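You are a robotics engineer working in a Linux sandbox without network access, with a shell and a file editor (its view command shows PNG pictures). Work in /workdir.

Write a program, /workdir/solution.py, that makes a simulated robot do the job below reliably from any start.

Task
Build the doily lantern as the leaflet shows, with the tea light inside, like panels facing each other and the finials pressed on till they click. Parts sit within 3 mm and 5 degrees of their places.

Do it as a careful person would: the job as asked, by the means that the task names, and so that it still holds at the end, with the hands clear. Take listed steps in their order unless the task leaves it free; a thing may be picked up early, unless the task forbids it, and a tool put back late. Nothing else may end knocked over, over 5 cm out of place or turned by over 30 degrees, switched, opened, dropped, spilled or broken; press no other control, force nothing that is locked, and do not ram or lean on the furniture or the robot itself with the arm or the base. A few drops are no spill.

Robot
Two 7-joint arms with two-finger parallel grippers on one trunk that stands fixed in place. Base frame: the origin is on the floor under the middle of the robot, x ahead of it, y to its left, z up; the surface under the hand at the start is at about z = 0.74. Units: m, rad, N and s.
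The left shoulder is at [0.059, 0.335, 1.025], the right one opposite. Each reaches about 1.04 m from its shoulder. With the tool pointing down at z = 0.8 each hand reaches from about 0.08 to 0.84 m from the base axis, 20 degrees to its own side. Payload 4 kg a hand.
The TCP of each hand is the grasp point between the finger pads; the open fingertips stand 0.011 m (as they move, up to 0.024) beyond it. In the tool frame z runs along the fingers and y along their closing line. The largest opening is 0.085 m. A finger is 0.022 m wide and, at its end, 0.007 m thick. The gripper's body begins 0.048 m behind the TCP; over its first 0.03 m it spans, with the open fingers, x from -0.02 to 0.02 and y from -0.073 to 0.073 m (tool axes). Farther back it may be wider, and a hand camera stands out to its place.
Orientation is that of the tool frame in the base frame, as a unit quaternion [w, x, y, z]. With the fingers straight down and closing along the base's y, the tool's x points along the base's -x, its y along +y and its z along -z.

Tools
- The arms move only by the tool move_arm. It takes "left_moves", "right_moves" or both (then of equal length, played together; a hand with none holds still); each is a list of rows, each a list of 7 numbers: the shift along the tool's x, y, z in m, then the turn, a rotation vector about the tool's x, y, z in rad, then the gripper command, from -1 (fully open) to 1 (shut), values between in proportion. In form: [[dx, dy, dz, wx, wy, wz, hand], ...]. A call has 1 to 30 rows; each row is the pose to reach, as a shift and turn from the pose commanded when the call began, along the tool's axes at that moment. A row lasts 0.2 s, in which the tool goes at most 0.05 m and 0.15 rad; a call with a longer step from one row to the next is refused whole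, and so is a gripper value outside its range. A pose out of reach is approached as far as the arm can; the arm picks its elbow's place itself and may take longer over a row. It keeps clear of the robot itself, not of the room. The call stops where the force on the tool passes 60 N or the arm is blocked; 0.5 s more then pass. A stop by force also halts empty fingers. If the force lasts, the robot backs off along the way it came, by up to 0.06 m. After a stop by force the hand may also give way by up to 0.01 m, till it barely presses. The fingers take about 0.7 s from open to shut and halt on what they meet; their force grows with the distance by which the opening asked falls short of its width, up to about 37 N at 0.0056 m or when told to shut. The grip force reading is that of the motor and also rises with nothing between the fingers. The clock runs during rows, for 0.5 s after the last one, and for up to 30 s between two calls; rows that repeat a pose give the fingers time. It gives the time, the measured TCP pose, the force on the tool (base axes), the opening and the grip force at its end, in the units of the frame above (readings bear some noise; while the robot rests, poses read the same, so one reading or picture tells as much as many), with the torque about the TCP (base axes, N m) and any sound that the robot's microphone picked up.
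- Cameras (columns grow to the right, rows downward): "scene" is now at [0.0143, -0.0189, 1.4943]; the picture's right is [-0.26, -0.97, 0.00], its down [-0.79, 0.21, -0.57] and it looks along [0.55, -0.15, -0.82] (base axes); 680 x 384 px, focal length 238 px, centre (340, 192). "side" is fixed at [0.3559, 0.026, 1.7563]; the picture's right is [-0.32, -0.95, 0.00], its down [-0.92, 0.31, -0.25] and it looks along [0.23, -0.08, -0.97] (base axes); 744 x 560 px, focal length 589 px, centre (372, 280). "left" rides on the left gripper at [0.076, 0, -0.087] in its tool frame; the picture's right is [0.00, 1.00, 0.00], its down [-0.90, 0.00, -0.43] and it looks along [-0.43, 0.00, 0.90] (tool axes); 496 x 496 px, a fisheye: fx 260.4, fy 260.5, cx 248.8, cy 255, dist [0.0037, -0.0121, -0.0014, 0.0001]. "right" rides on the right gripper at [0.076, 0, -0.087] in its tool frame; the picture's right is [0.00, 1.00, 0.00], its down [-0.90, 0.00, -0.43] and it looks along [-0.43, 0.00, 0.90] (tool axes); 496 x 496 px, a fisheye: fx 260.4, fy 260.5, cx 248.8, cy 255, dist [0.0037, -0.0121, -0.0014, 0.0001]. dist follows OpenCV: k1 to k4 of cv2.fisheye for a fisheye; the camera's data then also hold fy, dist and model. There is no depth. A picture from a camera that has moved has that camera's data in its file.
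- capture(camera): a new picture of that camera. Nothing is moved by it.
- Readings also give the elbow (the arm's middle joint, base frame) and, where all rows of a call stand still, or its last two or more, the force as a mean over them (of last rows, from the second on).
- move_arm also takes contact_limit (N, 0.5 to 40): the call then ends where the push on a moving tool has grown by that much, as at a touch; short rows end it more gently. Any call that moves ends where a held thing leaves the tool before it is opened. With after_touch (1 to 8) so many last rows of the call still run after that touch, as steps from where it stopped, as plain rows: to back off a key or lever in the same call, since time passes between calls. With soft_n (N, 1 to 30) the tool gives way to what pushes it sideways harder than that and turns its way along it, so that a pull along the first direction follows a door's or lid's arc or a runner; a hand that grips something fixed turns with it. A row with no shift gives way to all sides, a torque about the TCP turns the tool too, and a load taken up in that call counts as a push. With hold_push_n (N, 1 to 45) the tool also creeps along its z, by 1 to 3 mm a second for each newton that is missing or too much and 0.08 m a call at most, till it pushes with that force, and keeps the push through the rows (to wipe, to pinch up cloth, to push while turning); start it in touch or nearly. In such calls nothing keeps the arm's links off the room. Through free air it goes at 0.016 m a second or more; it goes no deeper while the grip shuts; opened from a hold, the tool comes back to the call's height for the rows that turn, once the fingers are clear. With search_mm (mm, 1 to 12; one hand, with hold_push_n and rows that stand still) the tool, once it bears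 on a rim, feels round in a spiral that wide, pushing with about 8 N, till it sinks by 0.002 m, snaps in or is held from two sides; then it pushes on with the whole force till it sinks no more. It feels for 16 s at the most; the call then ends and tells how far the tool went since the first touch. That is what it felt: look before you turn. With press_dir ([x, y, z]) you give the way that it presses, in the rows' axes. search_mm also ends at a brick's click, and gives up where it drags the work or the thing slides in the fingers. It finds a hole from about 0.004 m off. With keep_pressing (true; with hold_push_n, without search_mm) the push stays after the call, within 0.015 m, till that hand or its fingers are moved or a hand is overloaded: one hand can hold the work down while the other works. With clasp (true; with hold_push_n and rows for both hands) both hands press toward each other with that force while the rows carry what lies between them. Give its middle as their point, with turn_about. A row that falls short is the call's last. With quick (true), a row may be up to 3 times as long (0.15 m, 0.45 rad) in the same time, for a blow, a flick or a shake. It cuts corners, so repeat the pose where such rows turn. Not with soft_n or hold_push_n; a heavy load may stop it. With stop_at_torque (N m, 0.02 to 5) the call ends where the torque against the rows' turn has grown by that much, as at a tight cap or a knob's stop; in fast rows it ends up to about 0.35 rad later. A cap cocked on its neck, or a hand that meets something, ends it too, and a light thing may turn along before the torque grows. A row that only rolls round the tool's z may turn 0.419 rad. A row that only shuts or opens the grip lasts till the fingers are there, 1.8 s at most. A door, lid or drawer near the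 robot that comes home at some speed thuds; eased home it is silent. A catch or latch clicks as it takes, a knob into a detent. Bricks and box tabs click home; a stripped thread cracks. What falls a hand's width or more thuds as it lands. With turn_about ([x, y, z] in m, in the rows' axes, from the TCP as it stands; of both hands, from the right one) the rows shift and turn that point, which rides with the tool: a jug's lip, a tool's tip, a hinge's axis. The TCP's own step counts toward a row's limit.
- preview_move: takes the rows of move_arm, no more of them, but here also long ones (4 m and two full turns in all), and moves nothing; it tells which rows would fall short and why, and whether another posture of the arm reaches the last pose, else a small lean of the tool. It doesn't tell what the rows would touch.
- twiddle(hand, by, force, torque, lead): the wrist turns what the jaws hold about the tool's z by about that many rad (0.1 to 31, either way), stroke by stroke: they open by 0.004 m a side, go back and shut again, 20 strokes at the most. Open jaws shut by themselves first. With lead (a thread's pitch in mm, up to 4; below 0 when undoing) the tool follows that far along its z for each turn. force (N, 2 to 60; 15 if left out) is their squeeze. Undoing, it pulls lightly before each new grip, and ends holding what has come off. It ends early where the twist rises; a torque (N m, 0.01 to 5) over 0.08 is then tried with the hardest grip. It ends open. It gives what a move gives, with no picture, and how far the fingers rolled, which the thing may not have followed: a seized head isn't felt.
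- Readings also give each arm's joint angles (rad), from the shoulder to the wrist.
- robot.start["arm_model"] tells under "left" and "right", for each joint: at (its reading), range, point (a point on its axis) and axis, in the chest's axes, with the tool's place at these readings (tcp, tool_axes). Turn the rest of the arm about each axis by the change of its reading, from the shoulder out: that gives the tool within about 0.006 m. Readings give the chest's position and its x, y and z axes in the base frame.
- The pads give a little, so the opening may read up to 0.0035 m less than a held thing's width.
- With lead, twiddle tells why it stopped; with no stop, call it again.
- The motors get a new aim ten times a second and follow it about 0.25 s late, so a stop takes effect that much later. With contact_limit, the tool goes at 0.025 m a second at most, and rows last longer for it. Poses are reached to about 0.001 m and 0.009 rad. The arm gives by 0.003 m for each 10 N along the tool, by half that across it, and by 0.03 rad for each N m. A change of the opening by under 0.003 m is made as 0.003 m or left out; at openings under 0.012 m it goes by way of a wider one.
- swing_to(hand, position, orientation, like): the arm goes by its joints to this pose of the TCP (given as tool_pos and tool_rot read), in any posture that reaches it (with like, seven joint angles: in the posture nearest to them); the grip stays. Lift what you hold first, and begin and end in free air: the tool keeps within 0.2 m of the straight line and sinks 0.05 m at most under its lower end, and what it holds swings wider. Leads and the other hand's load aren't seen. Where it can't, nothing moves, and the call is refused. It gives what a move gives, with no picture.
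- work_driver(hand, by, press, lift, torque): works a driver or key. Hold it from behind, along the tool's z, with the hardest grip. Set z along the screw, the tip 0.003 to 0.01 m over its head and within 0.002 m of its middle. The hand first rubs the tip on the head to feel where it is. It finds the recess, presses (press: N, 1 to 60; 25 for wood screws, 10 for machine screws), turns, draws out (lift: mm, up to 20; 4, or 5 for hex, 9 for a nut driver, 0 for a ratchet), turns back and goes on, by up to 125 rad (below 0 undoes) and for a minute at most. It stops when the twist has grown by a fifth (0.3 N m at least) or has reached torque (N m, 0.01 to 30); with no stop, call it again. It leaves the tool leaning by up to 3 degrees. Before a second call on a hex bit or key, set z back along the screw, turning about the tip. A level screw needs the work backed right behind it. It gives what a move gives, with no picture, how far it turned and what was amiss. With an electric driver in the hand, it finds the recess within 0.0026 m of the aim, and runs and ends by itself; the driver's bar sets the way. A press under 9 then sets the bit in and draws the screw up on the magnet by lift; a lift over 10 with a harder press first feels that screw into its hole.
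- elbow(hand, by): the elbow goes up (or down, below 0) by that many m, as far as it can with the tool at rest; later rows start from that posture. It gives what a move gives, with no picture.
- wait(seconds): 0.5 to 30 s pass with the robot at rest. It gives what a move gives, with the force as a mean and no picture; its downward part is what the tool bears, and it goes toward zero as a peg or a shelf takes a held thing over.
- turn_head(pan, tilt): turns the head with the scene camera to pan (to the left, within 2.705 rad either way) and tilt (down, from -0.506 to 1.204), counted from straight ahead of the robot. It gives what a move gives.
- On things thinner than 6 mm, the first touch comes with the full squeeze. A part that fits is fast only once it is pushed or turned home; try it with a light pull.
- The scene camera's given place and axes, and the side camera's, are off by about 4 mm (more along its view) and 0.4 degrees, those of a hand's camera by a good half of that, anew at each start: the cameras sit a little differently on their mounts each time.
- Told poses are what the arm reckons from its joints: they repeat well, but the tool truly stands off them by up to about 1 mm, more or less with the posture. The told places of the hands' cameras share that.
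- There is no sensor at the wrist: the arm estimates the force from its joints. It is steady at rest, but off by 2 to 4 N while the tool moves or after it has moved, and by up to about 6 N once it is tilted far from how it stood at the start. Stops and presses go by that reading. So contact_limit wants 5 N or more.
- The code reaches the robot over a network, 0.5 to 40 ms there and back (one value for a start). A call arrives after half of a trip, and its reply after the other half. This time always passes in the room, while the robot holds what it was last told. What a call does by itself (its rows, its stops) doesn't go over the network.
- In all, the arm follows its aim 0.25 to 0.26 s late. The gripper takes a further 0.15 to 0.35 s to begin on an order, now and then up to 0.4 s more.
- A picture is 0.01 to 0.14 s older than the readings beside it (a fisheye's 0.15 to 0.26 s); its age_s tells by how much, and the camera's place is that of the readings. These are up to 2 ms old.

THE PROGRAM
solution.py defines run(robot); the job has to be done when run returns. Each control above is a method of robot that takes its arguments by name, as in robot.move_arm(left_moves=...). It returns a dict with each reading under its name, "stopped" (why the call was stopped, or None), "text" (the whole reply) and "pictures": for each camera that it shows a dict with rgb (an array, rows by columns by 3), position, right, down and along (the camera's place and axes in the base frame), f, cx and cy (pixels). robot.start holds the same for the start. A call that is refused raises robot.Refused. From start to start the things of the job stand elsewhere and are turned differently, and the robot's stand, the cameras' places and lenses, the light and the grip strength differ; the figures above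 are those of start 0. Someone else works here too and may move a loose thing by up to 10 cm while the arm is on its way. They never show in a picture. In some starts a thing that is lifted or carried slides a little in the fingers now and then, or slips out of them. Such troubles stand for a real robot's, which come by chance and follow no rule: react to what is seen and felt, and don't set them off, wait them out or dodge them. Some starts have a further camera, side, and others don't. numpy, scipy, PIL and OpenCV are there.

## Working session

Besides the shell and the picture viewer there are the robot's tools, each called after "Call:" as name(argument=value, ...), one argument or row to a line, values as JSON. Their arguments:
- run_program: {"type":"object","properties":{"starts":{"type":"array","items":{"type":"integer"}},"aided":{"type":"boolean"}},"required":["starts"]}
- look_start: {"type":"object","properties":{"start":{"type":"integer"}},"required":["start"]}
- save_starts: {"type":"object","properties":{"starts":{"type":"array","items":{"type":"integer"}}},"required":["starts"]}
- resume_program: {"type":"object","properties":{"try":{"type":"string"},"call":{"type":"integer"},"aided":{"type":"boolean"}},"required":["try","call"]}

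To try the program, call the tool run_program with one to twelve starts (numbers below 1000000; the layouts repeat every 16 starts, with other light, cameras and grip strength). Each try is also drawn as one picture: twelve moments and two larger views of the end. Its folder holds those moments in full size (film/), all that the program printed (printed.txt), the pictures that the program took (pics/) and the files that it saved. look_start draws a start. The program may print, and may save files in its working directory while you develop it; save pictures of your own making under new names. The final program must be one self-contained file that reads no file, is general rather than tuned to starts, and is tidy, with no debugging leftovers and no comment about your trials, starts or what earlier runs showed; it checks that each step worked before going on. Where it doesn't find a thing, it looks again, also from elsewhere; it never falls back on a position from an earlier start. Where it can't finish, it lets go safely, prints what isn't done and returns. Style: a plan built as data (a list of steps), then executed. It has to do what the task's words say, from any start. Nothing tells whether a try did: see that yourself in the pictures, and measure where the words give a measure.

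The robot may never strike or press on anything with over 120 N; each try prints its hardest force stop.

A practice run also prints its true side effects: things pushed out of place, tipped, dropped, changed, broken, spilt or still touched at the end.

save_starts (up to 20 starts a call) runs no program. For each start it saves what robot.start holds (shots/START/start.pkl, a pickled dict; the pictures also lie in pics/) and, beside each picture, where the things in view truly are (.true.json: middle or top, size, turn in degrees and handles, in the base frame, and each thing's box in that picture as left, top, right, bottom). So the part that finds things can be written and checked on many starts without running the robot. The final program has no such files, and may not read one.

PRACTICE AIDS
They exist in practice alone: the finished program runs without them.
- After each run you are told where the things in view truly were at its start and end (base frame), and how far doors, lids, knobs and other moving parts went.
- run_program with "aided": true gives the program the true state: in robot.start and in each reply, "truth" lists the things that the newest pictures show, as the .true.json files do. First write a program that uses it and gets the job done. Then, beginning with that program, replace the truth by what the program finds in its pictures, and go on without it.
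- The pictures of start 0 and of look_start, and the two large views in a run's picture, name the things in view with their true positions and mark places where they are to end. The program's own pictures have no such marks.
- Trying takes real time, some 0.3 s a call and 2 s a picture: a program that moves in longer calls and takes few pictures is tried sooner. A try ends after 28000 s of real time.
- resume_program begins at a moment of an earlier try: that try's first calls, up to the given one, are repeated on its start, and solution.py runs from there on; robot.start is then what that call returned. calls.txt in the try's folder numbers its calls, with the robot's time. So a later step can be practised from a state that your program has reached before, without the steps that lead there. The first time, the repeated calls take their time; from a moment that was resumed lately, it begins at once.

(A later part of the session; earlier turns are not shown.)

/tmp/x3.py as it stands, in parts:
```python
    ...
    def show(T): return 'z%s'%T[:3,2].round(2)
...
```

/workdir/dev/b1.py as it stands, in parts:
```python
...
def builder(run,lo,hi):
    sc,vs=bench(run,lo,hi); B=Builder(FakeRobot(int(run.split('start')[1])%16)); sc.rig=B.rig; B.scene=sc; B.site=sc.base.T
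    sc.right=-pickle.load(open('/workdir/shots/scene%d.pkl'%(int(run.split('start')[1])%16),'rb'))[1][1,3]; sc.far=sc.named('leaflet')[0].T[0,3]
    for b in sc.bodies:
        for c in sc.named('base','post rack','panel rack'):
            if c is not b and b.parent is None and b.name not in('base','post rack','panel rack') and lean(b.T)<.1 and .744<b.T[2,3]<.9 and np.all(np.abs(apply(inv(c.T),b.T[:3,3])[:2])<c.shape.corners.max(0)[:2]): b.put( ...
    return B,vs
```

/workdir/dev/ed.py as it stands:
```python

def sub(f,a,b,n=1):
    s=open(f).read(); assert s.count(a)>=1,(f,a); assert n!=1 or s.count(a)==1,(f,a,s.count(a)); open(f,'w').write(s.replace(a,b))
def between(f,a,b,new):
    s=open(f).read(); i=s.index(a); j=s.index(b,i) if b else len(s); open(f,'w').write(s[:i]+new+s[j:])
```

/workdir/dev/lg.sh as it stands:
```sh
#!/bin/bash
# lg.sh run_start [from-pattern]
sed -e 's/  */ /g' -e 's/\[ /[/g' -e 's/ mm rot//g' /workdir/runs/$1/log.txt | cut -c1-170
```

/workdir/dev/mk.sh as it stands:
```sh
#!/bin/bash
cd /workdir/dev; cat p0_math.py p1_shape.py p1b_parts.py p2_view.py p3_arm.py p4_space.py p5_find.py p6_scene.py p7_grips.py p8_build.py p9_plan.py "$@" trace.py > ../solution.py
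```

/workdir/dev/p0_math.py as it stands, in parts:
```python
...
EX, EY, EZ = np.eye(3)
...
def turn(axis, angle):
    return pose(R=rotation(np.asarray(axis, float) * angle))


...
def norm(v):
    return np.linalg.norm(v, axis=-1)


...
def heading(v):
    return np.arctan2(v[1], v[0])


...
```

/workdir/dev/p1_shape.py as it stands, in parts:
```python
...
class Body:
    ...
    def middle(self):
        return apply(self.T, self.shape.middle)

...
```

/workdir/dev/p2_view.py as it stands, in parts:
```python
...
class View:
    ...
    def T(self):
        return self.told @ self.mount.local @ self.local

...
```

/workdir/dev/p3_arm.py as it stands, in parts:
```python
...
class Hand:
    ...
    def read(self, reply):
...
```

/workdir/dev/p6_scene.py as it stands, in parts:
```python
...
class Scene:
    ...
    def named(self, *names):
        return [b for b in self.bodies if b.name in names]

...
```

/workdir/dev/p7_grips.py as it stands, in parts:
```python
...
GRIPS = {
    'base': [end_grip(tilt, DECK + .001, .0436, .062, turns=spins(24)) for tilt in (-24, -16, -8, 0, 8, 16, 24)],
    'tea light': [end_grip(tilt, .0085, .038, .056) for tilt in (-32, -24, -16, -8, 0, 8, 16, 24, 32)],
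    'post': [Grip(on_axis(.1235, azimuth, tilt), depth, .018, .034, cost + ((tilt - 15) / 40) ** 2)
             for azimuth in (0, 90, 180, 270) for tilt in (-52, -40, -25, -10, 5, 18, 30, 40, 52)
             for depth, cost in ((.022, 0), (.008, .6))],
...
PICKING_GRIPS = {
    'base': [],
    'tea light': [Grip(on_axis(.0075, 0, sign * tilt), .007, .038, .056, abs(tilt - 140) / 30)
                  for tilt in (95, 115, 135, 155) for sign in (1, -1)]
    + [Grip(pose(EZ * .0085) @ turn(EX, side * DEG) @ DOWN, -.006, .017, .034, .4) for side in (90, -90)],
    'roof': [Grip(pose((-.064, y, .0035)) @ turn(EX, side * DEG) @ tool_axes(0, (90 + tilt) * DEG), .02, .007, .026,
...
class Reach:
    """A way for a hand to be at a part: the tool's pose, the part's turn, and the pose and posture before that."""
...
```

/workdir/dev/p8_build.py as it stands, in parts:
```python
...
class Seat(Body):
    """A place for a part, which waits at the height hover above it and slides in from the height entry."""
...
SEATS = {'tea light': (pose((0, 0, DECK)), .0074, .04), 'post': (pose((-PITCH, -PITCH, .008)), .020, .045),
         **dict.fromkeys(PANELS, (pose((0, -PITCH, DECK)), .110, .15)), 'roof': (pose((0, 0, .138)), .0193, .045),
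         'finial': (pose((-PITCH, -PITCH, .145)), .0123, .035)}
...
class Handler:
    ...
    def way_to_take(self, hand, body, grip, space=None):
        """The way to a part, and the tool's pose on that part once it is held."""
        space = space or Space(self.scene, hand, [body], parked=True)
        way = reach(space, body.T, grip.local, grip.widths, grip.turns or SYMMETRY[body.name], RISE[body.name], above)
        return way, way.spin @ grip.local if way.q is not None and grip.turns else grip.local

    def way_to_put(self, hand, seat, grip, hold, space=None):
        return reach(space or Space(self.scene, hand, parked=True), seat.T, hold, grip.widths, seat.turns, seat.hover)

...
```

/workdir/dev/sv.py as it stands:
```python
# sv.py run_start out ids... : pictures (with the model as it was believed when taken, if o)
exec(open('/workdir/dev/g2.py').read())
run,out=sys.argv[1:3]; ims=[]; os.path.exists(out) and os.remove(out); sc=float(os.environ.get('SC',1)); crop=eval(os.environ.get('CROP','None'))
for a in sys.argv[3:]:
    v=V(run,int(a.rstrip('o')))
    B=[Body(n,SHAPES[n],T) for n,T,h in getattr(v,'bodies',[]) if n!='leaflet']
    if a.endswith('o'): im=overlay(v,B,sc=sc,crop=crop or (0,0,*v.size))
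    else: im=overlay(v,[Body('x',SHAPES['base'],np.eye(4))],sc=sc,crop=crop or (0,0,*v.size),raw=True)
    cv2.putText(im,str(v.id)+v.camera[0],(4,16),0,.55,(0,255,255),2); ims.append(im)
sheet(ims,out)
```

```bash
cd /workdir/dev; cat g2.py | head -60; diff <(cat bak2/p4_space.py bak2/p7_grips.py) <(cat p4_space.py p7_grips.py) | head -150
```

```text
import glob,time,os
for f in ['p0_math','p1_shape','p1b_parts','p2_view','p3_arm','p4_space','p5_find','p6_scene','p7_grips','p8_build','p9_plan','fake','dbg']:
    if os.path.exists(f'/workdir/dev/{f}.py'): exec(compile(open(f'/workdir/dev/{f}.py').read(),f,'exec'))
import sys; sys.path.insert(0,'/workdir/dev')
from truth import truth
def survey_views(s): return lvs('%s_start%d/../%s_start%d/..//%s_start%d'%(('006' if s<8 else '007',s)*3),{}) if 0 else [lv(f,M) for M in [{}] for f in sorted(glob.glob('/workdir/runs/%s_start%d/v*.pkl'%('006' if s<8 else '007',s)))]
def true_bodies(s):
    B=[];po=[];pa=[]
    for t in truth(s):
        x,y,z=t['centre']; a=t['yaw']*DEG; n=t['name']
        k={'lantern base':'base','lantern roof':'roof','tea light':'tea light'}.get(n)
        if k: B.append(Body(k,SHAPES[k],flat_pose(x,y,TABLE,a)))
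        elif n=='lantern post': po.append(Body('post',SHAPES['post'],flat_pose(x,y,.745,a)))
        elif n=='doily panel': pa.append(Body('panel',None,flat_pose(x,y,z,a)@turn(EX,3.5*DEG)@pose((0,0,-.0545))))
        elif n=='brass finial': B.append(Body('finial',SHAPES['finial'],flat_pose(x,y,.7479,a)@turn(EY,np.pi/2)@pose((0,0,-.011))))
    po.sort(key=lambda b:b.T[1,3]); pa.sort(key=lambda b:b.T[1,3])
    for i,b in enumerate(pa): b.name='blue panel' if i<2 else 'pink panel'; b.shape=SHAPES[b.name]
    for n,L in(('post rack',po),('panel rack',pa)):
        c=np.mean([b.T[:3,3] for b in L],0); B.append(Body(n,SHAPES[n],flat_pose(c[0],c[1],TABLE,heading(L[-1].T[:3,3]-L[0].T[:3,3])-np.pi/2)))
    return B+po+pa

log=print

import re
def V(run,i): return lv(min(glob.glob(f'/workdir/runs/{run}/v*.pkl'),key=lambda f:abs(int(re.search(r'/v(\d+)_',f)[1])-i-.1)))
46c46
<     def __init__(self, scene, hand, ignore=(), parked=False, sinking=0.0, extra=()):
---
>     def __init__(self, scene, hand, ignore=(), parked=False, sinking=0.0, extra=(), beside=None):
48c48
<         T, _, elbow = home(other) if parked else (other.T, other.q, other.elbow)
---
>         T, elbow = beside or (home(other)[::2] if parked else (other.T, other.elbow))
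51c51
<         clouds = [apply(b.T, b.shape.skin) for b in [*scene.bodies, *scene.lids, *extra]
---
>         clouds = [apply(b.T, b.shape.skin) for b in [*scene.bodies, *scene.screens, *scene.lids, *extra]
68a69,73
>     def off_walls(self, joints):
>         """How far joints of the arm are from the walls and from the trunk."""
>         trunk = np.maximum(joints[..., 0] - .08, self.hand.side * joints[..., 1] - .20)
>         return np.minimum((joints @ self.walls[:, :3].T + self.walls[:, 3]).min(-1), trunk)
> 
75c80
<                          self.walls @ np.r_[b, 1], b[2] - TABLE]
---
>                          self.off_walls(b), b[2] - TABLE]
91c96
<             to_wall = (elbow @ self.walls[:, :3].T + self.walls[:, 3]).min(1) - LINK_RADII[0]
---
>             to_wall = self.off_walls(elbow) - LINK_RADII[0]
213c218
<     A grip with spare height is made with the fingertips on the table, and lets go that far above a panel's seat.
---
>     A grip on a round handle has turns about the part's axis at which it holds as well.
216,217c221,222
<     def __init__(self, frame, depth, width, opening, cost=0.0, spare=0.0):
<         self.width, self.opening, self.widths, self.cost, self.spare = width, opening, (width, opening), cost, spare
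---
>     def __init__(self, frame, depth, width, opening, cost=0.0, turns=()):
>         self.width, self.opening, self.widths, self.cost, self.turns = width, opening, (width, opening), cost, turns
225c230
< def end_grip(tilt, lowest, width, opening, cost=0.0):
---
> def end_grip(tilt, lowest, width, opening, cost=0.0, turns=()):
229c234
<     return Grip(frame, 0, width, opening, cost + (tilt / 20) ** 2)
---
>     return Grip(frame, 0, width, opening, cost + (tilt / 20) ** 2, turns)
241c246,252
<     return side_grips((0, 90, 180, 270), tilt, .0078, lowest, .018, .034, cost)
---
>     return side_grips((0, 90, 180, 270), tilt, .0065, lowest, .018, .034, cost)
> 
> 
> def panel_faces(x, z, tilts, depth, cost):
>     """Grips on a panel's faces, for which the fingers come over a point of its outline."""
>     return [Grip(pose(EX * x) @ on_axis(z, azimuth, sign * tilt), depth, .003, .018, cost)
>             for tilt in tilts for azimuth, sign in ((0, 1), (180, -1))]
244,245c255,260
< def panel_edges(tilt, lowest, cost):
<     return side_grips([90], tilt, .0013, lowest, .082, OPEN, cost, .045)
---
> def panel_edges(height, tilt, skew, cost):
>     """Pinches across a panel's width, for which the fingertips reach only to the middle of its thickness."""
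>     s, c = np.sin(skew * DEG), np.cos(skew * DEG)
>     depth = .041 * s - PAD / np.tan(tilt * DEG)
>     return [Grip(on_axis(height, 90 + way * skew, sign * tilt), depth, .082 * c + .0032 * s, OPEN, cost)
>             for sign in (1, -1) for way in ((1, -1) if skew else (1,))]
253c268
<     'base': [end_grip(tilt, DECK + .001, .0436, .062) for tilt in (-24, -16, -8, 0, 8, 16, 24)],
---
>     'base': [end_grip(tilt, DECK + .001, .0436, .062, turns=spins(24)) for tilt in (-24, -16, -8, 0, 8, 16, 24)],
257,258c272
<              for depth, cost in ((.022, 0), (.008, .6))]
<     + post_sides(45, .085, 1.1) + post_sides(65, .09, 1.2) + post_sides(90, .095, 1.4) + post_sides(50, .05, 1.6),
---
>              for depth, cost in ((.022, 0), (.008, .6))],
260,262c274,275
<                              for tilt in (-30, -15, 0, 10, 20, 30)]
<                     + panel_edges(90, .096, 1) + panel_edges(72, .085, 1.3) + panel_edges(55, .085, 1.8)),
<     'roof': [end_grip(tilt, .029, .022, .040) for tilt in (-36, -24, -12, 0, 12, 24, 36)],
---
>                              for tilt in (-30, -15, 0, 10, 20, 30)]),
>     'roof': [end_grip(tilt, .029, .022, .040, turns=spins(24)) for tilt in (-36, -24, -12, 0, 12, 24, 36)],
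267,269c280,293
< SHIFTING_GRIPS = {
<     'post': [grip for tilt in (60, 90, 130) for lowest in (.015, .055) for grip in post_sides(tilt, lowest, 1.8)],
<     **dict.fromkeys(PANELS, panel_edges(90, .045, 1) + panel_edges(90, .07, 1.2) + panel_edges(65, .05, 1.8)),
---
> PICKING_GRIPS = {
>     'base': [],
>     'tea light': [Grip(on_axis(.0075, 0, sign * tilt), .007, .038, .056, abs(tilt - 140) / 30)
>                   for tilt in (95, 115, 135, 155) for sign in (1, -1)]
>     + [Grip(pose(EZ * .0085) @ turn(EX, side * DEG) @ DOWN, -.006, .017, .034, .4) for side in (90, -90)],
>     'roof': [Grip(pose((-.064, y, .0035)) @ turn(EX, side * DEG) @ tool_axes(0, (90 + tilt) * DEG), .02, .007, .026,
>                   abs(tilt) / 60 + 8 * abs(y)) for y in (0, -.035, .035) for tilt in (0, -30, 30) for side in (90, -90)],
>     'post': [grip for tilt in (90, 65, 115, 40, 140) for lowest in (.045, .025, .004, .07)
>              for grip in post_sides(tilt, lowest, abs(tilt - 90) / 80 + 8 * abs(lowest - .045))],
>     **dict.fromkeys(PANELS, panel_faces(-.041, .0545, (90, 65), .02, 0) + panel_faces(-.041, .095, (90, 115), .012, .3)
>                     + panel_faces(-.039, .107, (30, 45, 60), .02, .1) + panel_faces(-.028, .109, (0, -30), .012, .3)
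>                     + panel_faces(0, .109, (0, 25), .009, .5)
>                     + [grip for height in (.04, .015, .06) for tilt, skew in ((90, 0), (70, 0), (50, 0), (90, 12), (90, 24))
>                        for grip in panel_edges(height, tilt, skew, .6 + (90 - tilt) / 30 + skew / 20 + 8 * abs(height - .04))]),
277d300
< ROUND_HANDLED = ('base', 'roof')
295c318
<     best, slant = Reach(), .15 if len(turns) > 4 else .7
---
>     best, slant = Reach(), .15 if len(turns) > 4 else .87
```

```bash
cd /workdir/dev; cat > /tmp/y.py <<'E'
exec(open('/workdir/dev/b1.py').read())
B,vs=builder('023_start28',555,560); sc=B.scene
f=[b for b in sc.named('finial') if b.parent is None]; print([b.middle for b in f], sc.far, sc.right)
f=[b for b in f if b.middle[2]<.8][0]; print(show(f.T), f.T[:3,2])
for q in (3,):
  seat=Seat('finial',turn(EZ,q*np.pi/2)@SEATS['finial'][0],sc.base,*SEATS['finial'][1:]); print(seat.T[:3,3])
  for h in B.hands:
    print(h.name,'take',[round(B.way_to_take(h,f,g)[0].cost,1) for g in GRIPS['finial']])
    print(h.name,'put ',[round(B.way_to_put(h,seat,g,g.local).cost,1) for g in GRIPS['finial']])
print([ (round(B.way_to_take(B.hands[1],f,g)[0].cost,1)) for g in PICKING_GRIPS['finial']])
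E
OMP_NUM_THREADS=1 python /tmp/y.py; grep -n "def laid_flat" -A12 bak2/p6_scene.py; grep -n "def confirm" -A18 bak2/p6_scene.py;  grep -n "def level_spread" -A6 bak2/p6_scene.py
```

```text
[array([ 0.52  , -0.32  ,  0.7479])] 0.8050000000000002 -0.6800000000000002
[ 515.45 -310.09  747.85] mm rot [89.68 14.71 24.01] [ 0.4168 -0.909   0.    ]
[ 0.4384 -0.0287  0.8851]
left take [inf, inf, inf, inf, inf, inf, inf, inf, inf, inf, inf, inf, inf]
left put  [np.float64(0.7), np.float64(1.4), np.float64(0.5), np.float64(0.5), np.float64(0.4), np.float64(0.4), np.float64(0.4), np.float64(0.4), np.float64(0.4), np.float64(0.4), np.float64(0.4), np.float64(0.4), np.float64(0.4)]
right take [inf, inf, inf, inf, inf, inf, inf, inf, inf, inf, inf, inf, inf]
right put  [np.float64(1.3), np.float64(1.3), np.float64(0.8), np.float64(0.9), np.float64(0.5), np.float64(0.6), np.float64(0.4), np.float64(0.4), np.float64(0.4), np.float64(0.4), np.float64(0.3), np.float64(0.4), np.float64(0.3)]
[inf, inf, inf, inf, inf, inf, inf, inf, inf, inf, np.float64(0.2), np.float64(0.3), np.float64(0.4), np.float64(0.4)]
26:def laid_flat(shape, T):
27-    """The pose on the table with a level face that is nearest to T."""
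28-    k = np.abs(T[2, :3]).argmax()
29-    axis = T[:3, k] * np.sign(T[2, k])
30-    T = about(apply(T, shape.middle), turn(unit(np.cross(axis, EZ)), np.arccos(min(axis[2], 1)))) @ T
31-    return raised(T, TABLE - apply(T, shape.corners)[:, 2].min())
32-
33-
34-def lookalikes(body):
35-    """The poses that colours alone can hardly tell from the body's."""
36-    middle = body.shape.middle
37-    if body.name == 'post':
38-        level = body.T @ turn(EZ, heading(body.T[2, :2]))
212:    def confirm(self, views, body):
213-        """Measures a body and its carrier anew; they have to be about where they were."""
214-        carrier, before = body.lineage()[-1], body.T
215-        free = {body: level_spread(body, 1, 1), **{v: spread(.5, .05) for v in views}}
216-        free[carrier] = level_spread(carrier, 2.5, 10 if body.name == 'finial' else 1.5)
217-        others = [b for b in self.riders(carrier) if b is not body]
218-        tally = fit(views, free, self.bodies, others)
219-        found = share(tally, body)
220-        if body.name == 'finial':
221-            found = self.orient(views, body, 2)
222-        elif body is not carrier and body.name != 'post':
223-            found = self.find_lean(views, body)
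224-        log('confirm', body.name, '%.2f %.2f' % (found, share(tally, carrier, *others)), show(inv(before) @ body.T))
225-        if body is not carrier and share(tally, carrier, body, *others) < LEAST_SHARE:
226-            raise Astray(carrier, 'is not where it was')
227-        if found < LEAST_SHARE:
228-            raise Astray(body, 'is not where it was')
229-
230-    def stayed(self, views, rack, slot, height):
20:def level_spread(body, shift=5, angle=3):
21-    """Prior deviations of a body that may slide and turn on a level face."""
22-    up = np.abs(body.T[2, :3]) > 0.7
23-    return spread(np.where(up, .25, shift), np.where(up, angle, .1))
24-
25-
26-def laid_flat(shape, T):
```

```bash
cd /workdir/dev; python - <<'E'
exec(open('ed.py').read())
sub('p7_grips.py','''    best, slant = Reach(), .15 if len(turns) > 4 else .87
    for spin in turns:
''','''    best, slant = Reach(), .15 if len(turns) > 4 else .87
    if len(turns) > 4 and norm(T[2, :2]) > .1:
        turns = [turn(EZ, heading(T[2, :2])) @ spin for spin in turns]
    for spin in turns:
''')
E
export OMP_NUM_THREADS=1; python /tmp/y.py | grep take; (timeout 550 python t7.py 0 1 2 3 4 5 6 7 > /tmp/o1.txt 2>&1 &); timeout 550 python t7.py 8 9 10 11 12 13 14 15 2>&1 | cut -c1-330; sleep 15; cut -c1-330 /tmp/o1.txt
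```

```text
left take [inf, inf, inf, inf, inf, inf, inf, inf, inf, inf, inf, inf, inf]
right take [np.float64(0.3), np.float64(0.3), np.float64(0.3), np.float64(0.3), np.float64(0.4), np.float64(0.3), np.float64(0.5), np.float64(0.5), np.float64(0.7), inf, inf, inf, inf]
8 26s 112sw fi:r2=0.9 ->(0.50,-0.27) te:r3=1.0 po:l48=0.25 po:l48=0.3 po:l66=0.41 po:l30=0.37 pi:l4=1.06 pi:l3=0.34 bl:r3=0.52 bl:l3=0.18 ro:r3=0.09 fi:r3=0.7 fi:l3=0.85 fi:r2=0.72 fi:r2=0.9
9 29s 132sw te:r1=2.06 po:r48=0.3 po:l30=0.73 po:l12=1.15 po:l64=0.46 pi:r2=0.49 pi:r3=0.42 bl:r2=0.35 bl:r3=0.24 ro:r3=0.19 fi:r1=1.21 fi:-=3 fi:r14=0.75 ->(0.51,-0.40) fi:r3=1.02 fi:r0=2.46 fi:-=3 fi:r14=0.8 ->(0.51,-0.40) fi:r3=1.25
10 30s 114sw fi:r13=0.71 ->(0.47,-0.31) ba:r1=0.9 ->(0.41,-0.06) te:r4=0.46 po:l46=0.47 po:l48=0.48 po:l64=0.75 po:l28=0.22 pi:l2=0.36 pi:l2=0.38 bl:l2=0.34 bl:l3=0.24 ro:r4=0.54 fi:r2=0.75 fi:r5=1.24 fi:r3=0.99 fi:l2=1.51
11 32s 107sw ba:l3=0.06 ->(0.44,-0.04) te:r4=0.48 po:r48=0.36 po:l28=0.4 po:l10=0.41 po:l64=0.32 pi:l2=0.35 pi:l2=0.37 bl:l2=0.31 bl:l2=0.24 ro:r3=0.31 fi:r2=0.73 fi:l2=0.75 fi:r3=0.95 fi:l2=1.46
12 37s 118sw ba:r3=0.06 ->(0.49,-0.07) te:r3=0.65 po:r48=0.36 po:l28=0.63 po:l10=0.66 po:l64=0.39 pi:l3=0.4 pi:l2=0.35 bl:l3=0.42 bl:l2=0.19 ro:r3=0.15 fi:r2=0.7 fi:r4=1.2 fi:r0=1.14 fi:-=3 fi:r24=1.35 ->(0.52,-0.31) fi:r4=1.06
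13 29s 109sw ba:l3=0.04 ->(0.46,-0.04) te:r4=0.47 po:l46=0.16 po:l48=0.3 po:l66=0.49 po:l14=0.7 pi:l3=0.42 pi:l2=0.41 bl:l2=0.33 bl:l2=0.25 ro:r3=0.21 fi:r2=0.72 fi:l2=0.9 fi:r2=0.94 fi:l0=1.74
14 23s 120sw ba:r3=0.11 ->(0.47,-0.18) te:r3=0.63 po:l46=0.6 po:l46=0.27 po:l64=0.68 po:l30=0.46 pi:r2=0.44 pi:r3=0.42 bl:r2=0.35 bl:r2=0.27 ro:r3=0.19 fi:r2=0.72 fi:r4=1.02 fi:r2=0.77 fi:r0=1.28
15 25s 108sw fi:r13=0.89 ->(0.44,-0.25) ba:l3=0.06 ->(0.49,-0.03) te:r4=0.54 po:l46=0.12 po:l48=0.3 po:l66=0.41 po:l14=0.63 pi:l3=0.37 pi:l2=0.37 bl:l3=0.27 bl:l2=0.21 ro:r3=0.15 fi:r2=0.74 fi:r5=1.12 fi:r3=0.93 fi:r4=1.19
0 31s 116sw fi:r3=0.74 ->(0.46,-0.35) fi:r15=0.89 ->(0.39,-0.34) ba:r3=0.06 ->(0.50,-0.12) te:r4=0.49 po:r48=0.27 po:l46=0.22 po:l64=0.48 po:l44=0.23 pi:r3=0.6 pi:l3=0.32 bl:r2=0.32 bl:l3=0.2 ro:r3=0.15 fi:r2=0.74 fi:r2=1.26 fi:l4=2.12 fi:-=3 fi:r14=0.83 ->(0.51,-0.37) fi:r3=1.1
1 30s 114sw fi:r13=0.74 ->(0.46,-0.31) ba:r3=0.12 ->(0.46,-0.09) te:r4=0.46 po:r48=0.64 po:l28=1.06 po:l12=1.03 po:l64=0.32 pi:l3=0.37 pi:l2=0.37 bl:r2=0.35 bl:l2=0.2 ro:r3=0.21 fi:r2=0.9 fi:r4=1.08 fi:r2=1.01 fi:r0=1.98
2 24s 102sw te:r4=0.43 po:r50=0.97 <no watcher> po:l13=1.26 po:l67=1.43 po:l66=0.48 pi:l2=0.34 pi:l2=0.36 bl:l2=0.25 bl:l2=0.25 ro:l2=1.07 fi:r3=0.8 fi:l0=1.15 fi:r0=1.05 fi:-=3 fi:r14=0.72 ->(0.51,-0.25) fi:r5=1.39
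3 35s 124sw fi:r13=0.68 ->(0.53,-0.39) fi:l19=1.53 ->(0.59,0.05) fi:r13=0.65 ->(0.61,-0.35) ba:r3=0.15 ->(0.42,-0.15) te:r3=0.73 po:l46=0.43 po:l46=0.17 po:l64=0.55 po:l30=0.41 pi:l3=0.62 pi:l2=0.62 bl:r2=0.39 bl:l3=0.3 ro:r2=0.52 fi:r2=0.78 fi:l2=0.73 fi:r2=0.93 fi:-=3 fi:r18=1.08 ->(0.65,-0.15) fi:r0=1.89
4 31s 110sw ba:r3=0.03 ->(0.56,-0.03) te:r4=0.43 po:l46=0.14 po:l46=0.13 po:l64=0.15 po:l28=0.14 pi:l3=0.74 pi:l3=0.39 bl:l3=0.35 bl:l3=0.21 ro:r3=0.12 fi:r2=0.71 fi:l2=0.83 fi:r2=0.72 fi:r2=0.92
5 32s 105sw ba:r3=0.1 ->(0.42,-0.06) te:l4=0.42 po:l46=0.19 po:l46=0.15 po:l64=0.25 po:l28=0.2 pi:l2=0.41 pi:l2=0.42 bl:l3=0.4 bl:l3=0.28 ro:r3=0.17 fi:r2=0.95 fi:l2=0.77 fi:l8=1.33 fi:l0=1.61
6 26s 108sw ba:l3=0.09 ->(0.41,0.02) te:r4=0.55 po:r46=0.25 po:r30=1.02 <no watcher> po:r14=1.14 po:l64=0.42 pi:l2=0.34 pi:l2=0.4 bl:l2=0.3 bl:r2=0.2 ro:r3=0.13 fi:r2=0.73 fi:l2=0.98 fi:r2=1.34 fi:-=3 fi:r14=0.74 ->(0.49,-0.23) fi:l2=1.39
7 30s 123sw ba:r4=0.25 ->(0.49,-0.25) te:r4=0.48 po:r48=0.59 po:l28=0.56 po:l67=1.83 po:l10=0.48 pi:r3=1.22 pi:l4=1.17 bl:r3=0.67 bl:r3=0.69 ro:r3=0.25 fi:r6=1.57 fi:r2=0.98 fi:l2=1.52 fi:-=3 fi:l17=0.96 ->(0.51,-0.03) fi:r3=1.06 <no watcher>
```

```bash
cd /workdir/dev; ./mk.sh; cat > tr.sh <<'E'
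#!/bin/bash
# tr.sh RUN : troubles per start
cd /workdir/dev; for d in ../runs/$1_start*; do s=$(basename $d); echo "== $s"; ./lg.sh $s | grep -E "TROUBLE|refound|^.{0,14}drag|meeting|no watcher|INJECT|FAILED" | cut -c1-${W:-125} | head -${N:-14}; done
E
chmod +x tr.sh
```

```text
(no output)
```

Call:
run_program(
  starts=[30,31,32,33,34,35],
)

```text
start 30: the program ran to its end; ended at 918 s after 546 calls; force stops 0; side effects: none; picture: runs/024_start30/film.png
truly, at the start (base frame, m): lantern base middle [0.516, -0.161, 0.757], turned -31.0 degrees; lantern post middle [0.685, 0.155, 0.819], turned 110.0 degrees; lantern post middle [0.702, 0.11, 0.819], turned 110.0 degrees; lantern post middle [0.718, 0.065, 0.819], turned 20.0 degrees; lantern post middle [0.734, 0.02, 0.819], turned -70.0 degrees; tea light middle [0.694, -0.064, 0.758], turned -171.0 degrees; doily panel middle [0.528, 0.112, 0.799], turned 17.0 degrees; doily panel middle [0.55, 0.039, 0.799], turned 17.0 degrees; doily panel middle [0.539, 0.076, 0.799], turned 17.0 degrees; doily panel middle [0.561, 0.003, 0.799], turned 17.0 degrees; lantern roof middle [0.681, -0.396, 0.764], turned 178.0 degrees; brass finial middle [0.547, -0.518, 0.748], turned 78.0 degrees; brass finial middle [0.639, -0.153, 0.748], turned -63.0 degrees; brass finial middle [0.658, -0.22, 0.748], turned -18.0 degrees; brass finial middle [0.575, -0.389, 0.748], turned -128.0 degrees; panel rack middle [0.544, 0.06, 0.749], turned -73.0 degrees
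truly, at the end (base frame, m): lantern base middle [0.454, -0.18, 0.757], turned -90.0 degrees; lantern post middle [0.5, -0.226, 0.822], turned 90.0 degrees; lantern post middle [0.5, -0.134, 0.822], turned -180.0 degrees; lantern post middle [0.408, -0.226, 0.822], turned 0.0 degrees; lantern post middle [0.408, -0.134, 0.822], turned -90.0 degrees; tea light middle [0.454, -0.18, 0.786], turned -20.0 degrees; doily panel middle [0.408, -0.18, 0.822], turned -90.0 degrees; doily panel middle [0.455, -0.134, 0.822], turned 0.0 degrees; doily panel middle [0.5, -0.18, 0.822], turned -90.0 degrees; doily panel middle [0.454, -0.226, 0.822], turned 0.0 degrees; lantern roof middle [0.454, -0.179, 0.902], turned 180.0 degrees; brass finial middle [0.5, -0.226, 0.897], turned -92.0 degrees; brass finial middle [0.5, -0.134, 0.897], turned 123.0 degrees; brass finial middle [0.408, -0.134, 0.897], turned 137.0 degrees; brass finial middle [0.408, -0.226, 0.897], turned -94.0 degrees; letter a block middle [0.56, 0.365, 0.756], turned 2.0 degrees

start 31: the program ran to its end; ended at 918 s after 534 calls; force stops 0; side effects: none; picture: runs/024_start31/film.png
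truly, at the start (base frame, m): lantern base middle [0.601, -0.001, 0.757], turned 19.0 degrees; lantern post middle [0.742, 0.26, 0.819], turned 122.0 degrees; lantern post middle [0.768, 0.219, 0.819], turned 122.0 degrees; lantern post middle [0.793, 0.178, 0.819], turned 32.0 degrees; lantern post middle [0.818, 0.137, 0.819], turned -58.0 degrees; tea light middle [0.408, -0.158, 0.758], turned -161.0 degrees; doily panel middle [0.521, 0.318, 0.799], turned 32.0 degrees; doily panel middle [0.562, 0.254, 0.799], turned 32.0 degrees; doily panel middle [0.542, 0.286, 0.799], turned 32.0 degrees; doily panel middle [0.582, 0.222, 0.799], turned 32.0 degrees; lantern roof middle [0.703, -0.279, 0.764], turned -99.0 degrees; brass finial middle [0.567, -0.2, 0.748], turned 7.0 degrees; brass finial middle [0.518, -0.287, 0.748], turned -64.0 degrees; brass finial middle [0.733, -0.086, 0.748], turned -178.0 degrees; brass finial middle [0.492, -0.03, 0.748], turned -89.0 degrees; panel rack middle [0.55, 0.273, 0.749], turned -58.0 degrees
truly, at the end (base frame, m): lantern base middle [0.485, -0.03, 0.757], turned 90.0 degrees; lantern post middle [0.531, -0.076, 0.822], turned 90.0 degrees; lantern post middle [0.531, 0.016, 0.822], turned 180.0 degrees; lantern post middle [0.438, -0.076, 0.822], turned 0.0 degrees; lantern post middle [0.439, 0.016, 0.822], turned -90.0 degrees; tea light middle [0.485, -0.03, 0.786], turned 70.0 degrees; doily panel middle [0.531, -0.03, 0.822], turned 90.0 degrees; doily panel middle [0.485, 0.017, 0.822], turned 0.0 degrees; doily panel middle [0.438, -0.03, 0.822], turned -90.0 degrees; doily panel middle [0.485, -0.076, 0.822], turned 180.0 degrees; lantern roof middle [0.485, -0.03, 0.902], turned 0.0 degrees; brass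 finial middle [0.439, -0.076, 0.897], turned -55.0 degrees; brass finial middle [0.531, -0.076, 0.897], turned -91.0 degrees; brass finial middle [0.531, 0.016, 0.897], turned 73.0 degrees; brass finial middle [0.439, 0.016, 0.897], turned 178.0 degrees; letter l block middle [0.56, 0.455, 0.756], turned -97.0 degrees

start 32: the program ran to its end; ended at 1109 s after 603 calls; force stops 0; side effects: none; picture: runs/024_start32/film.png
truly, at the start (base frame, m): lantern base middle [0.626, -0.103, 0.757], turned 41.0 degrees; lantern post middle [0.692, 0.212, 0.819], turned 79.0 degrees; lantern post middle [0.682, 0.165, 0.819], turned 79.0 degrees; lantern post middle [0.673, 0.117, 0.819], turned -11.0 degrees; lantern post middle [0.663, 0.07, 0.819], turned -101.0 degrees; tea light middle [0.368, -0.041, 0.758], turned 164.0 degrees; doily panel middle [0.564, 0.157, 0.799], turned -7.0 degrees; doily panel middle [0.555, 0.082, 0.799], turned -7.0 degrees; doily panel middle [0.56, 0.119, 0.799], turned -7.0 degrees; doily panel middle [0.55, 0.044, 0.799], turned -7.0 degrees; lantern roof middle [0.591, -0.419, 0.764], turned -133.0 degrees; brass finial middle [0.64, -0.275, 0.748], turned -36.0 degrees; brass finial middle [0.48, -0.257, 0.748], turned 160.0 degrees; brass finial middle [0.472, -0.056, 0.748], turned -75.0 degrees; brass finial middle [0.724, -0.247, 0.748], turned 25.0 degrees; panel rack middle [0.558, 0.103, 0.749], turned -97.0 degrees
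truly, at the end (base frame, m): lantern base middle [0.501, -0.12, 0.757], turned 0.0 degrees; lantern post middle [0.547, -0.074, 0.822], turned 180.0 degrees; lantern post middle [0.455, -0.074, 0.822], turned -90.0 degrees; lantern post middle [0.455, -0.166, 0.822], turned 0.0 degrees; lantern post middle [0.547, -0.166, 0.822], turned 90.0 degrees; tea light middle [0.501, -0.12, 0.786], turned -35.0 degrees; doily panel middle [0.455, -0.12, 0.822], turned 90.0 degrees; doily panel middle [0.501, -0.074, 0.823], turned 180.0 degrees; doily panel middle [0.547, -0.12, 0.822], turned 90.0 degrees; doily panel middle [0.501, -0.166, 0.822], turned 180.0 degrees; lantern roof middle [0.501, -0.12, 0.902], turned -90.0 degrees; brass finial middle [0.548, -0.074, 0.897], turned 122.0 degrees; brass finial middle [0.455, -0.166, 0.897], turned -166.0 degrees; brass finial middle [0.547, -0.166, 0.897], turned -74.0 degrees; brass finial middle [0.455, -0.074, 0.897], turned 151.0 degrees; letter l block middle [0.51, 0.355, 0.756], turned -97.0 degrees

start 33: the program ran to its end; ended at 953 s after 543 calls; force stops 0; side effects: none; picture: runs/024_start33/film.png
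truly, at the start (base frame, m): lantern base middle [0.656, -0.07, 0.757], turned -23.0 degrees; lantern post middle [0.76, 0.255, 0.819], turned 70.0 degrees; lantern post middle [0.743, 0.21, 0.819], turned 70.0 degrees; lantern post middle [0.727, 0.165, 0.819], turned -20.0 degrees; lantern post middle [0.711, 0.12, 0.819], turned -110.0 degrees; tea light middle [0.568, -0.196, 0.758], turned -26.0 degrees; doily panel middle [0.541, 0.178, 0.799], turned -7.0 degrees; doily panel middle [0.531, 0.102, 0.799], turned -7.0 degrees; doily panel middle [0.536, 0.14, 0.799], turned -7.0 degrees; doily panel middle [0.527, 0.065, 0.799], turned -7.0 degrees; lantern roof middle [0.709, -0.294, 0.764], turned 18.0 degrees; brass finial middle [0.771, -0.085, 0.748], turned -128.0 degrees; brass finial middle [0.468, -0.085, 0.748], turned -112.0 degrees; brass finial middle [0.687, -0.184, 0.748], turned -34.0 degrees; brass finial middle [0.503, -0.384, 0.748], turned -137.0 degrees; panel rack middle [0.534, 0.124, 0.749], turned -97.0 degrees
truly, at the end (base frame, m): lantern base middle [0.455, -0.089, 0.757], turned 0.0 degrees; lantern post middle [0.408, -0.044, 0.822], turned -90.0 degrees; lantern post middle [0.409, -0.136, 0.822], turned 0.0 degrees; lantern post middle [0.5, -0.043, 0.822], turned -180.0 degrees; lantern post middle [0.501, -0.135, 0.822], turned 90.0 degrees; tea light middle [0.455, -0.089, 0.786], turned -26.0 degrees; doily panel middle [0.5, -0.089, 0.822], turned 90.0 degrees; doily panel middle [0.455, -0.043, 0.822], turned 0.0 degrees; doily panel middle [0.409, -0.089, 0.822], turned -90.0 degrees; doily panel middle [0.455, -0.136, 0.822], turned -180.0 degrees; lantern roof middle [0.455, -0.089, 0.902], turned 90.0 degrees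; brass finial middle [0.5, -0.043, 0.897], turned 133.0 degrees; brass finial middle [0.409, -0.136, 0.897], turned -58.0 degrees; brass finial middle [0.409, -0.044, 0.897], turned 135.0 degrees; brass finial middle [0.501, -0.135, 0.897], turned -90.0 degrees; letter l block middle [0.56, 0.355, 0.756], turned -97.0 degrees

start 34: the program ran to its end; ended at 2482 s after 899 calls; force stops 0; side effects: none; picture: runs/024_start34/film.png
truly, at the start (base frame, m): lantern base middle [0.452, -0.012, 0.757], turned -66.0 degrees; lantern post middle [0.767, 0.269, 0.819], turned 76.0 degrees; lantern post middle [0.755, 0.222, 0.819], turned 76.0 degrees; lantern post middle [0.744, 0.175, 0.819], turned -14.0 degrees; lantern post middle [0.733, 0.129, 0.819], turned -104.0 degrees; tea light middle [0.635, -0.244, 0.758], turned 26.0 degrees; doily panel middle [0.579, 0.246, 0.799], turned 8.0 degrees; doily panel middle [0.589, 0.17, 0.799], turned 8.0 degrees; doily panel middle [0.584, 0.208, 0.799], turned 8.0 degrees; doily panel middle [0.594, 0.133, 0.799], turned 8.0 degrees; lantern roof middle [0.753, 0.014, 0.764], turned -91.0 degrees; brass finial middle [0.698, -0.148, 0.748], turned -87.0 degrees; brass finial middle [0.677, -0.1, 0.748], turned 43.0 degrees; brass finial middle [0.491, -0.162, 0.748], turned 162.0 degrees; brass finial middle [0.6, -0.135, 0.748], turned 59.0 degrees; panel rack middle [0.587, 0.192, 0.749], turned -82.0 degrees
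truly, at the end (base frame, m): lantern base middle [0.451, -0.009, 0.757], turned -68.0 degrees; lantern post middle [0.426, -0.069, 0.822], turned 23.0 degrees; lantern post middle [0.39, 0.016, 0.822], turned -68.0 degrees; lantern post middle [0.476, 0.051, 0.822], turned -158.0 degrees; lantern post middle [0.511, -0.034, 0.822], turned 113.0 degrees; tea light middle [0.451, -0.009, 0.786], turned 44.0 degrees; doily panel middle [0.493, 0.008, 0.822], turned -67.0 degrees; doily panel middle [0.434, 0.033, 0.822], turned -158.0 degrees; doily panel middle [0.408, -0.027, 0.822], turned -67.0 degrees; doily panel middle [0.469, -0.052, 0.822], turned -158.0 degrees; lantern roof middle [0.451, -0.009, 0.902], turned 22.0 degrees; brass finial middle [0.698, -0.148, 0.748], turned -87.0 degrees; brass finial middle [0.677, -0.1, 0.748], turned 43.0 degrees; brass finial middle [0.452, -0.09, 0.748], turned -158.0 degrees; brass finial middle [0.511, -0.034, 0.897], turned 96.0 degrees; letter l block middle [0.56, 0.405, 0.756], turned -97.0 degrees
Stopped, because no finial can be brought to its place. Not done: press on a finial; press on a finial; press on a finial; take the hands away

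start 35: the program ran to its end; ended at 1161 s after 655 calls; force stops 0; side effects: none; picture: runs/024_start35/film.png
truly, at the start (base frame, m): lantern base middle [0.655, -0.078, 0.757], turned -4.0 degrees; lantern post middle [0.687, 0.245, 0.819], turned 124.0 degrees; lantern post middle [0.713, 0.205, 0.819], turned 124.0 degrees; lantern post middle [0.74, 0.165, 0.819], turned 34.0 degrees; lantern post middle [0.767, 0.126, 0.819], turned -56.0 degrees; tea light middle [0.77, -0.401, 0.758], turned 168.0 degrees; doily panel middle [0.519, 0.201, 0.799], turned -13.0 degrees; doily panel middle [0.503, 0.127, 0.799], turned -13.0 degrees; doily panel middle [0.511, 0.164, 0.799], turned -13.0 degrees; doily panel middle [0.494, 0.09, 0.799], turned -13.0 degrees; lantern roof middle [0.74, -0.242, 0.764], turned 102.0 degrees; brass finial middle [0.553, 0.002, 0.748], turned 143.0 degrees; brass finial middle [0.561, -0.204, 0.748], turned 130.0 degrees; brass finial middle [0.771, -0.095, 0.748], turned 56.0 degrees; brass finial middle [0.474, 0.021, 0.748], turned 56.0 degrees; panel rack middle [0.507, 0.148, 0.749], turned -103.0 degrees
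truly, at the end (base frame, m): lantern base middle [0.426, -0.151, 0.757], turned 180.0 degrees; lantern post middle [0.472, -0.197, 0.822], turned 90.0 degrees; lantern post middle [0.473, -0.105, 0.822], turned 180.0 degrees; lantern post middle [0.38, -0.197, 0.822], turned 0.0 degrees; lantern post middle [0.381, -0.105, 0.822], turned -90.0 degrees; tea light middle [0.426, -0.15, 0.786], turned -26.0 degrees; doily panel middle [0.473, -0.151, 0.822], turned 90.0 degrees; doily panel middle [0.427, -0.105, 0.822], turned 180.0 degrees; doily panel middle [0.381, -0.151, 0.822], turned -91.0 degrees; doily panel middle [0.427, -0.197, 0.822], turned 180.0 degrees; lantern roof middle [0.426, -0.151, 0.902], turned 0.0 degrees; brass finial middle [0.472, -0.197, 0.897], turned -91.0 degrees; brass finial middle [0.38, -0.197, 0.897], turned -59.0 degrees; brass finial middle [0.381, -0.105, 0.897], turned 151.0 degrees; brass finial middle [0.473, -0.105, 0.897], turned 57.0 degrees; letter l block middle [0.56, 0.355, 0.756], turned -97.0 degrees
```

```bash
/workdir/dev/tr.sh 024
```

```text
== 024_start30
== 024_start31
== 024_start32
[61 14s] TROUBLE the base is not where it was
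[71 17s] refound base [0.541 -0.114 0.758] [541.13 -113.75 740.23] [0.01 0.04 -138.95] 0.98
[78 21s] refound base [0.542 -0.114 0.758] [541.54 -113.85 740.28] [-0.03 -0.06 41.06] 0.96
== 024_start33
== 024_start34
[72 15s] no watcher
[369 42s] TROUBLE the finial slipped out of the fingers
[379 43s] refound finial [0.64 -0.217 0.748] [644.7 -226.46 747.84] [-91.35 45.42 83.12] 0.93
[385 45s] refound finial [0.639 -0.217 0.748] [644.87 -226.57 747.81] [-92.35 44.27 84.29] 0.94
[439 52s] TROUBLE the finial slipped out of the fingers
[450 54s] refound finial [0.471 -0.092 0.748] [465.75 -101.52 747.87] [-41.74 85.08 54.54] 0.79
[450 55s] refound finial [0.471 -0.092 0.748] [465.27 -101.32 747.86] [-50.85 76.99 38.18] 0.78
[450 80s] drag right [0.019 -0.046 0. ] [481.55 -101.09 778.89] [-52.38 -126.46 -21.7 ] 0.7617004163369571
[457 82s] dragged [-32.93 -19.35 -32.52] [-0.01 0.02 0.19] [-3.1 1.2 0.9]
[467 84s] refound finial [0.472 -0.09 0.748] [466.13 -99.05 747.86] [-51.53 76.65 38.91] 0.78
[470 86s] refound finial [0.472 -0.09 0.748] [466.13 -99.17 747.84] [-39.5 85.73 52.42] 0.78
[470 105s] drag right [0.019 -0.046 0. ] [482.35 -98.83 778.87] [-52.38 -126.46 -21.7 ] 0.8073943985763653
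[476 105s] dragged [-33.47 -19.6 -31.95] [-0.24 0.01 0.09] [-0.8 1.9 -0.2]
[486 107s] refound finial [0.47 -0.094 0.748] [476.53 -84.46 747.84] [91.41 58.4 -99.42] 0.74
== 024_start35
[69 14s] TROUBLE the base slipped out of the fingers
[80 17s] refound base [0.642 -0.083 0.758] [642.37 -83.39 739.87] [0.03 -0.01 -100.11] 0.89
[88 22s] refound base [0.642 -0.084 0.758] [642.33 -84.27 740.29] [0.01 -0.1 -100.08] 0.89
[427 52s] TROUBLE the roof slipped out of the fingers
[437 55s] refound roof [0.653 -0.194 0.764] [652.89 -193.53 740.16] [-0.04 -0. 69.55] 0.96
[437 58s] refound roof [0.653 -0.194 0.764] [652.89 -193.53 740.16] [-0.03 -0.03 -20.45] 0.96
```

```bash
cd /workdir/dev; ./lg.sh 024_start34 | awk -F'[][ ]' '$2>=439' | grep -v match | cut -c1-140 | head -50; grep -E "^#4(5[0-9]|7[0-7]) " ../runs/024_start34/trace.txt | cut -c1-190; OMP_NUM_THREADS=1 SC=1 python sv.py 024_start34 /tmp/a.png 445 448 450 464 467 470
```

```text
[439 52s] TROUBLE the finial slipped out of the fingers
[450 54s] refound finial [0.471 -0.092 0.748] [465.75 -101.52 747.87] [-41.74 85.08 54.54] 0.79
[450 55s] refound finial [0.471 -0.092 0.748] [465.27 -101.32 747.86] [-50.85 76.99 38.18] 0.78
[450 55s] choose finial None 3
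[450 57s] choose finial None inf
[450 58s] choose finial None inf
[450 60s] choose finial None inf
[450 61s] choose finial None inf
[450 61s] choose finial None 4
[450 63s] choose finial None inf
[450 65s] choose finial None inf
[450 66s] choose finial None inf
[450 67s] choose finial None inf
[450 80s] drag right [0.019 -0.046 0. ] [481.55 -101.09 778.89] [-52.38 -126.46 -21.7 ] 0.7617004163369571
[457 82s] dragged [-32.93 -19.35 -32.52] [-0.01 0.02 0.19] [-3.1 1.2 0.9]
[467 84s] refound finial [0.472 -0.09 0.748] [466.13 -99.05 747.86] [-51.53 76.65 38.91] 0.78
[470 86s] refound finial [0.472 -0.09 0.748] [466.13 -99.17 747.84] [-39.5 85.73 52.42] 0.78
[470 86s] choose finial None inf
[470 88s] choose finial None inf
[470 89s] choose finial None inf
[470 91s] choose finial None inf
[470 92s] choose finial None inf
[470 105s] drag right [0.019 -0.046 0. ] [482.35 -98.83 778.87] [-52.38 -126.46 -21.7 ] 0.8073943985763653
[476 105s] dragged [-33.47 -19.6 -31.95] [-0.24 0.01 0.09] [-0.8 1.9 -0.2]
[486 107s] refound finial [0.47 -0.094 0.748] [476.53 -84.46 747.84] [91.41 58.4 -99.42] 0.74
[489 109s] refound finial [0.47 -0.094 0.748] [476.51 -84.71 747.81] [91.56 58.28 -99.55] 0.76
[489 109s] choose finial None inf
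[489 111s] choose finial ('right', 26) 2.06
[494 112s] confirm finial 0.54 0.40 [0.14 -0.88 20.65] [-175.64 -27.82 -0. ]
[494 112s] TROUBLE the finial is not where it was
[507 114s] refound finial [0.47 -0.094 0.748] [474.99 -84.66 747.87] [92.1 44.56 -83.99] 0.76
[511 115s] refound finial [0.47 -0.094 0.748] [474.53 -84.28 747.87] [90.45 46.43 -82.08] 0.75
[511 115s] choose finial None 3
[511 116s] choose finial None inf
[511 117s] choose finial None inf
[511 118s] choose finial None inf
[511 119s] choose finial None inf
[511 119s] choose finial None 4
[511 121s] choose finial None inf
[511 122s] choose finial None inf
[511 123s] choose finial None inf
[511 124s] choose finial None inf
[511 134s] drag right [0.035 -0.035 0. ] [480.35 -102.64 778.9 ] [-52.38 -126.46 -21.7 ] 0.8084674066584296
[516 134s] dragged [-36.64 -0.44 -33.67] [-0.15 -0.33 0.2 ] [-2. 0. -0.2]
[526 135s] refound finial [0.468 -0.088 0.748] [472.52 -78.26 747.83] [84.81 63.52 -93.7 ] 0.77
[529 136s] refound finial [0.468 -0.089 0.748] [472.71 -78.76 747.81] [85.63 62.91 -94.42] 0.77
[529 137s] choose finial None inf
[529 138s] choose finial None inf
[529 139s] choose finial None inf
[529 140s] choose finial None inf
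#450 look right
#451 t=848 R move_ n1 d=[0.0, 0.0, 0.0]  -> p=[510.2, -99.3, 1014.2] F=[-0.4, 0.3, 0.4] w=0.0 g=28.5 
#452 t=852 R swing   -> p=[449.9, -118.7, 1001.8] F=[2.9, 1.7, -1.1] w=0.0 g=28.8 armgap min [512, 517, 510, 509] end [524, 528, 518, 515]
#453 t=854 R swing   -> p=[515.3, -255.9, 1032.8] F=[1.7, 1.8, -0.1] w=0.0 g=28.6 armgap min [522, 527, 517, 514] end [559, 619, 566, 615]
#454 t=860 R swing   -> p=[482.0, -101.0, 818.5] F=[-0.9, -1.2, -0.6] w=0.0 g=28.9 armgap min [560, 620, 566, 571] end [660, 633, 612, 571]
#455 t=862 R move_ n7 d=[-24.0, 0.0, 24.0] {'contact_limit': 8} -> p=[481.4, -100.9, 785.3] F=[-1.2, 1.8, 1.3] w=0.0 g=28.8 
#456 t=863 R move_ n10 d=[-12.7, 0.0, 12.7] {'contact_limit': 6} -> p=[481.8, -101.6, 778.5] F=[-3.0, 0.8, 1.6] w=0.0 g=29.2 stopped in row 7 (right hand): the force on the tool changed by a
#457 t=866 R move_ n11 d=[-32.7, -19.1, -32.7] {'contact_limit': 12} -> p=[500.6, -147.5, 778.6] F=[-3.1, 1.2, 0.9] w=0.0 g=28.8 
#458 t=869 R move_ n6 d=[42.4, 0.0, -42.4] {'contact_limit': 10} -> p=[500.4, -147.2, 838.6] F=[-2.6, -1.2, -1.8] w=0.0 g=29.2 
#459 t=871 R move_ n1 d=[0.0, 0.0, 0.0]  -> p=[500.6, -147.2, 838.8] F=[-2.6, -1.3, -1.8] w=85.2 g=0.1 
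#470 look right
#471 t=916 R move_ n1 d=[0.0, 0.0, 0.0]  -> p=[476.7, -144.4, 876.6] F=[1.2, 1.2, 0.1] w=0.0 g=28.5 
#472 t=923 R swing   -> p=[492.4, -126.8, 877.4] F=[0.3, -0.8, -0.3] w=0.0 g=28.7 armgap min [629, 630, 593, 573] end [635, 633, 597, 573]
#473 t=929 R swing   -> p=[482.5, -98.5, 818.7] F=[-2.0, -1.2, -2.1] w=0.0 g=29.1 armgap min [635, 632, 598, 569] end [660, 632, 610, 569]
#474 t=931 R move_ n7 d=[-24.0, 0.0, 24.0] {'contact_limit': 8} -> p=[482.4, -98.4, 784.4] F=[-2.0, 0.8, 0.0] w=0.0 g=28.7 
#475 t=933 R move_ n10 d=[-12.7, 0.0, 12.7] {'contact_limit': 6} -> p=[483.8, -98.5, 777.7] F=[-2.0, 0.1, -0.4] w=0.0 g=28.7 stopped in row 8 (right hand): the force on the tool changed by a
#476 t=936 R move_ n11 d=[-32.7, -19.1, -32.7] {'contact_limit': 12} -> p=[501.2, -145.4, 777.8] F=[-0.8, 1.9, -0.2] w=0.0 g=28.7 
#477 t=939 R move_ n7 d=[42.4, 0.0, -42.4] {'contact_limit': 10} -> p=[501.2, -145.3, 838.2] F=[-0.5, -1.3, -2.2] w=0.0 g=29.1 
```

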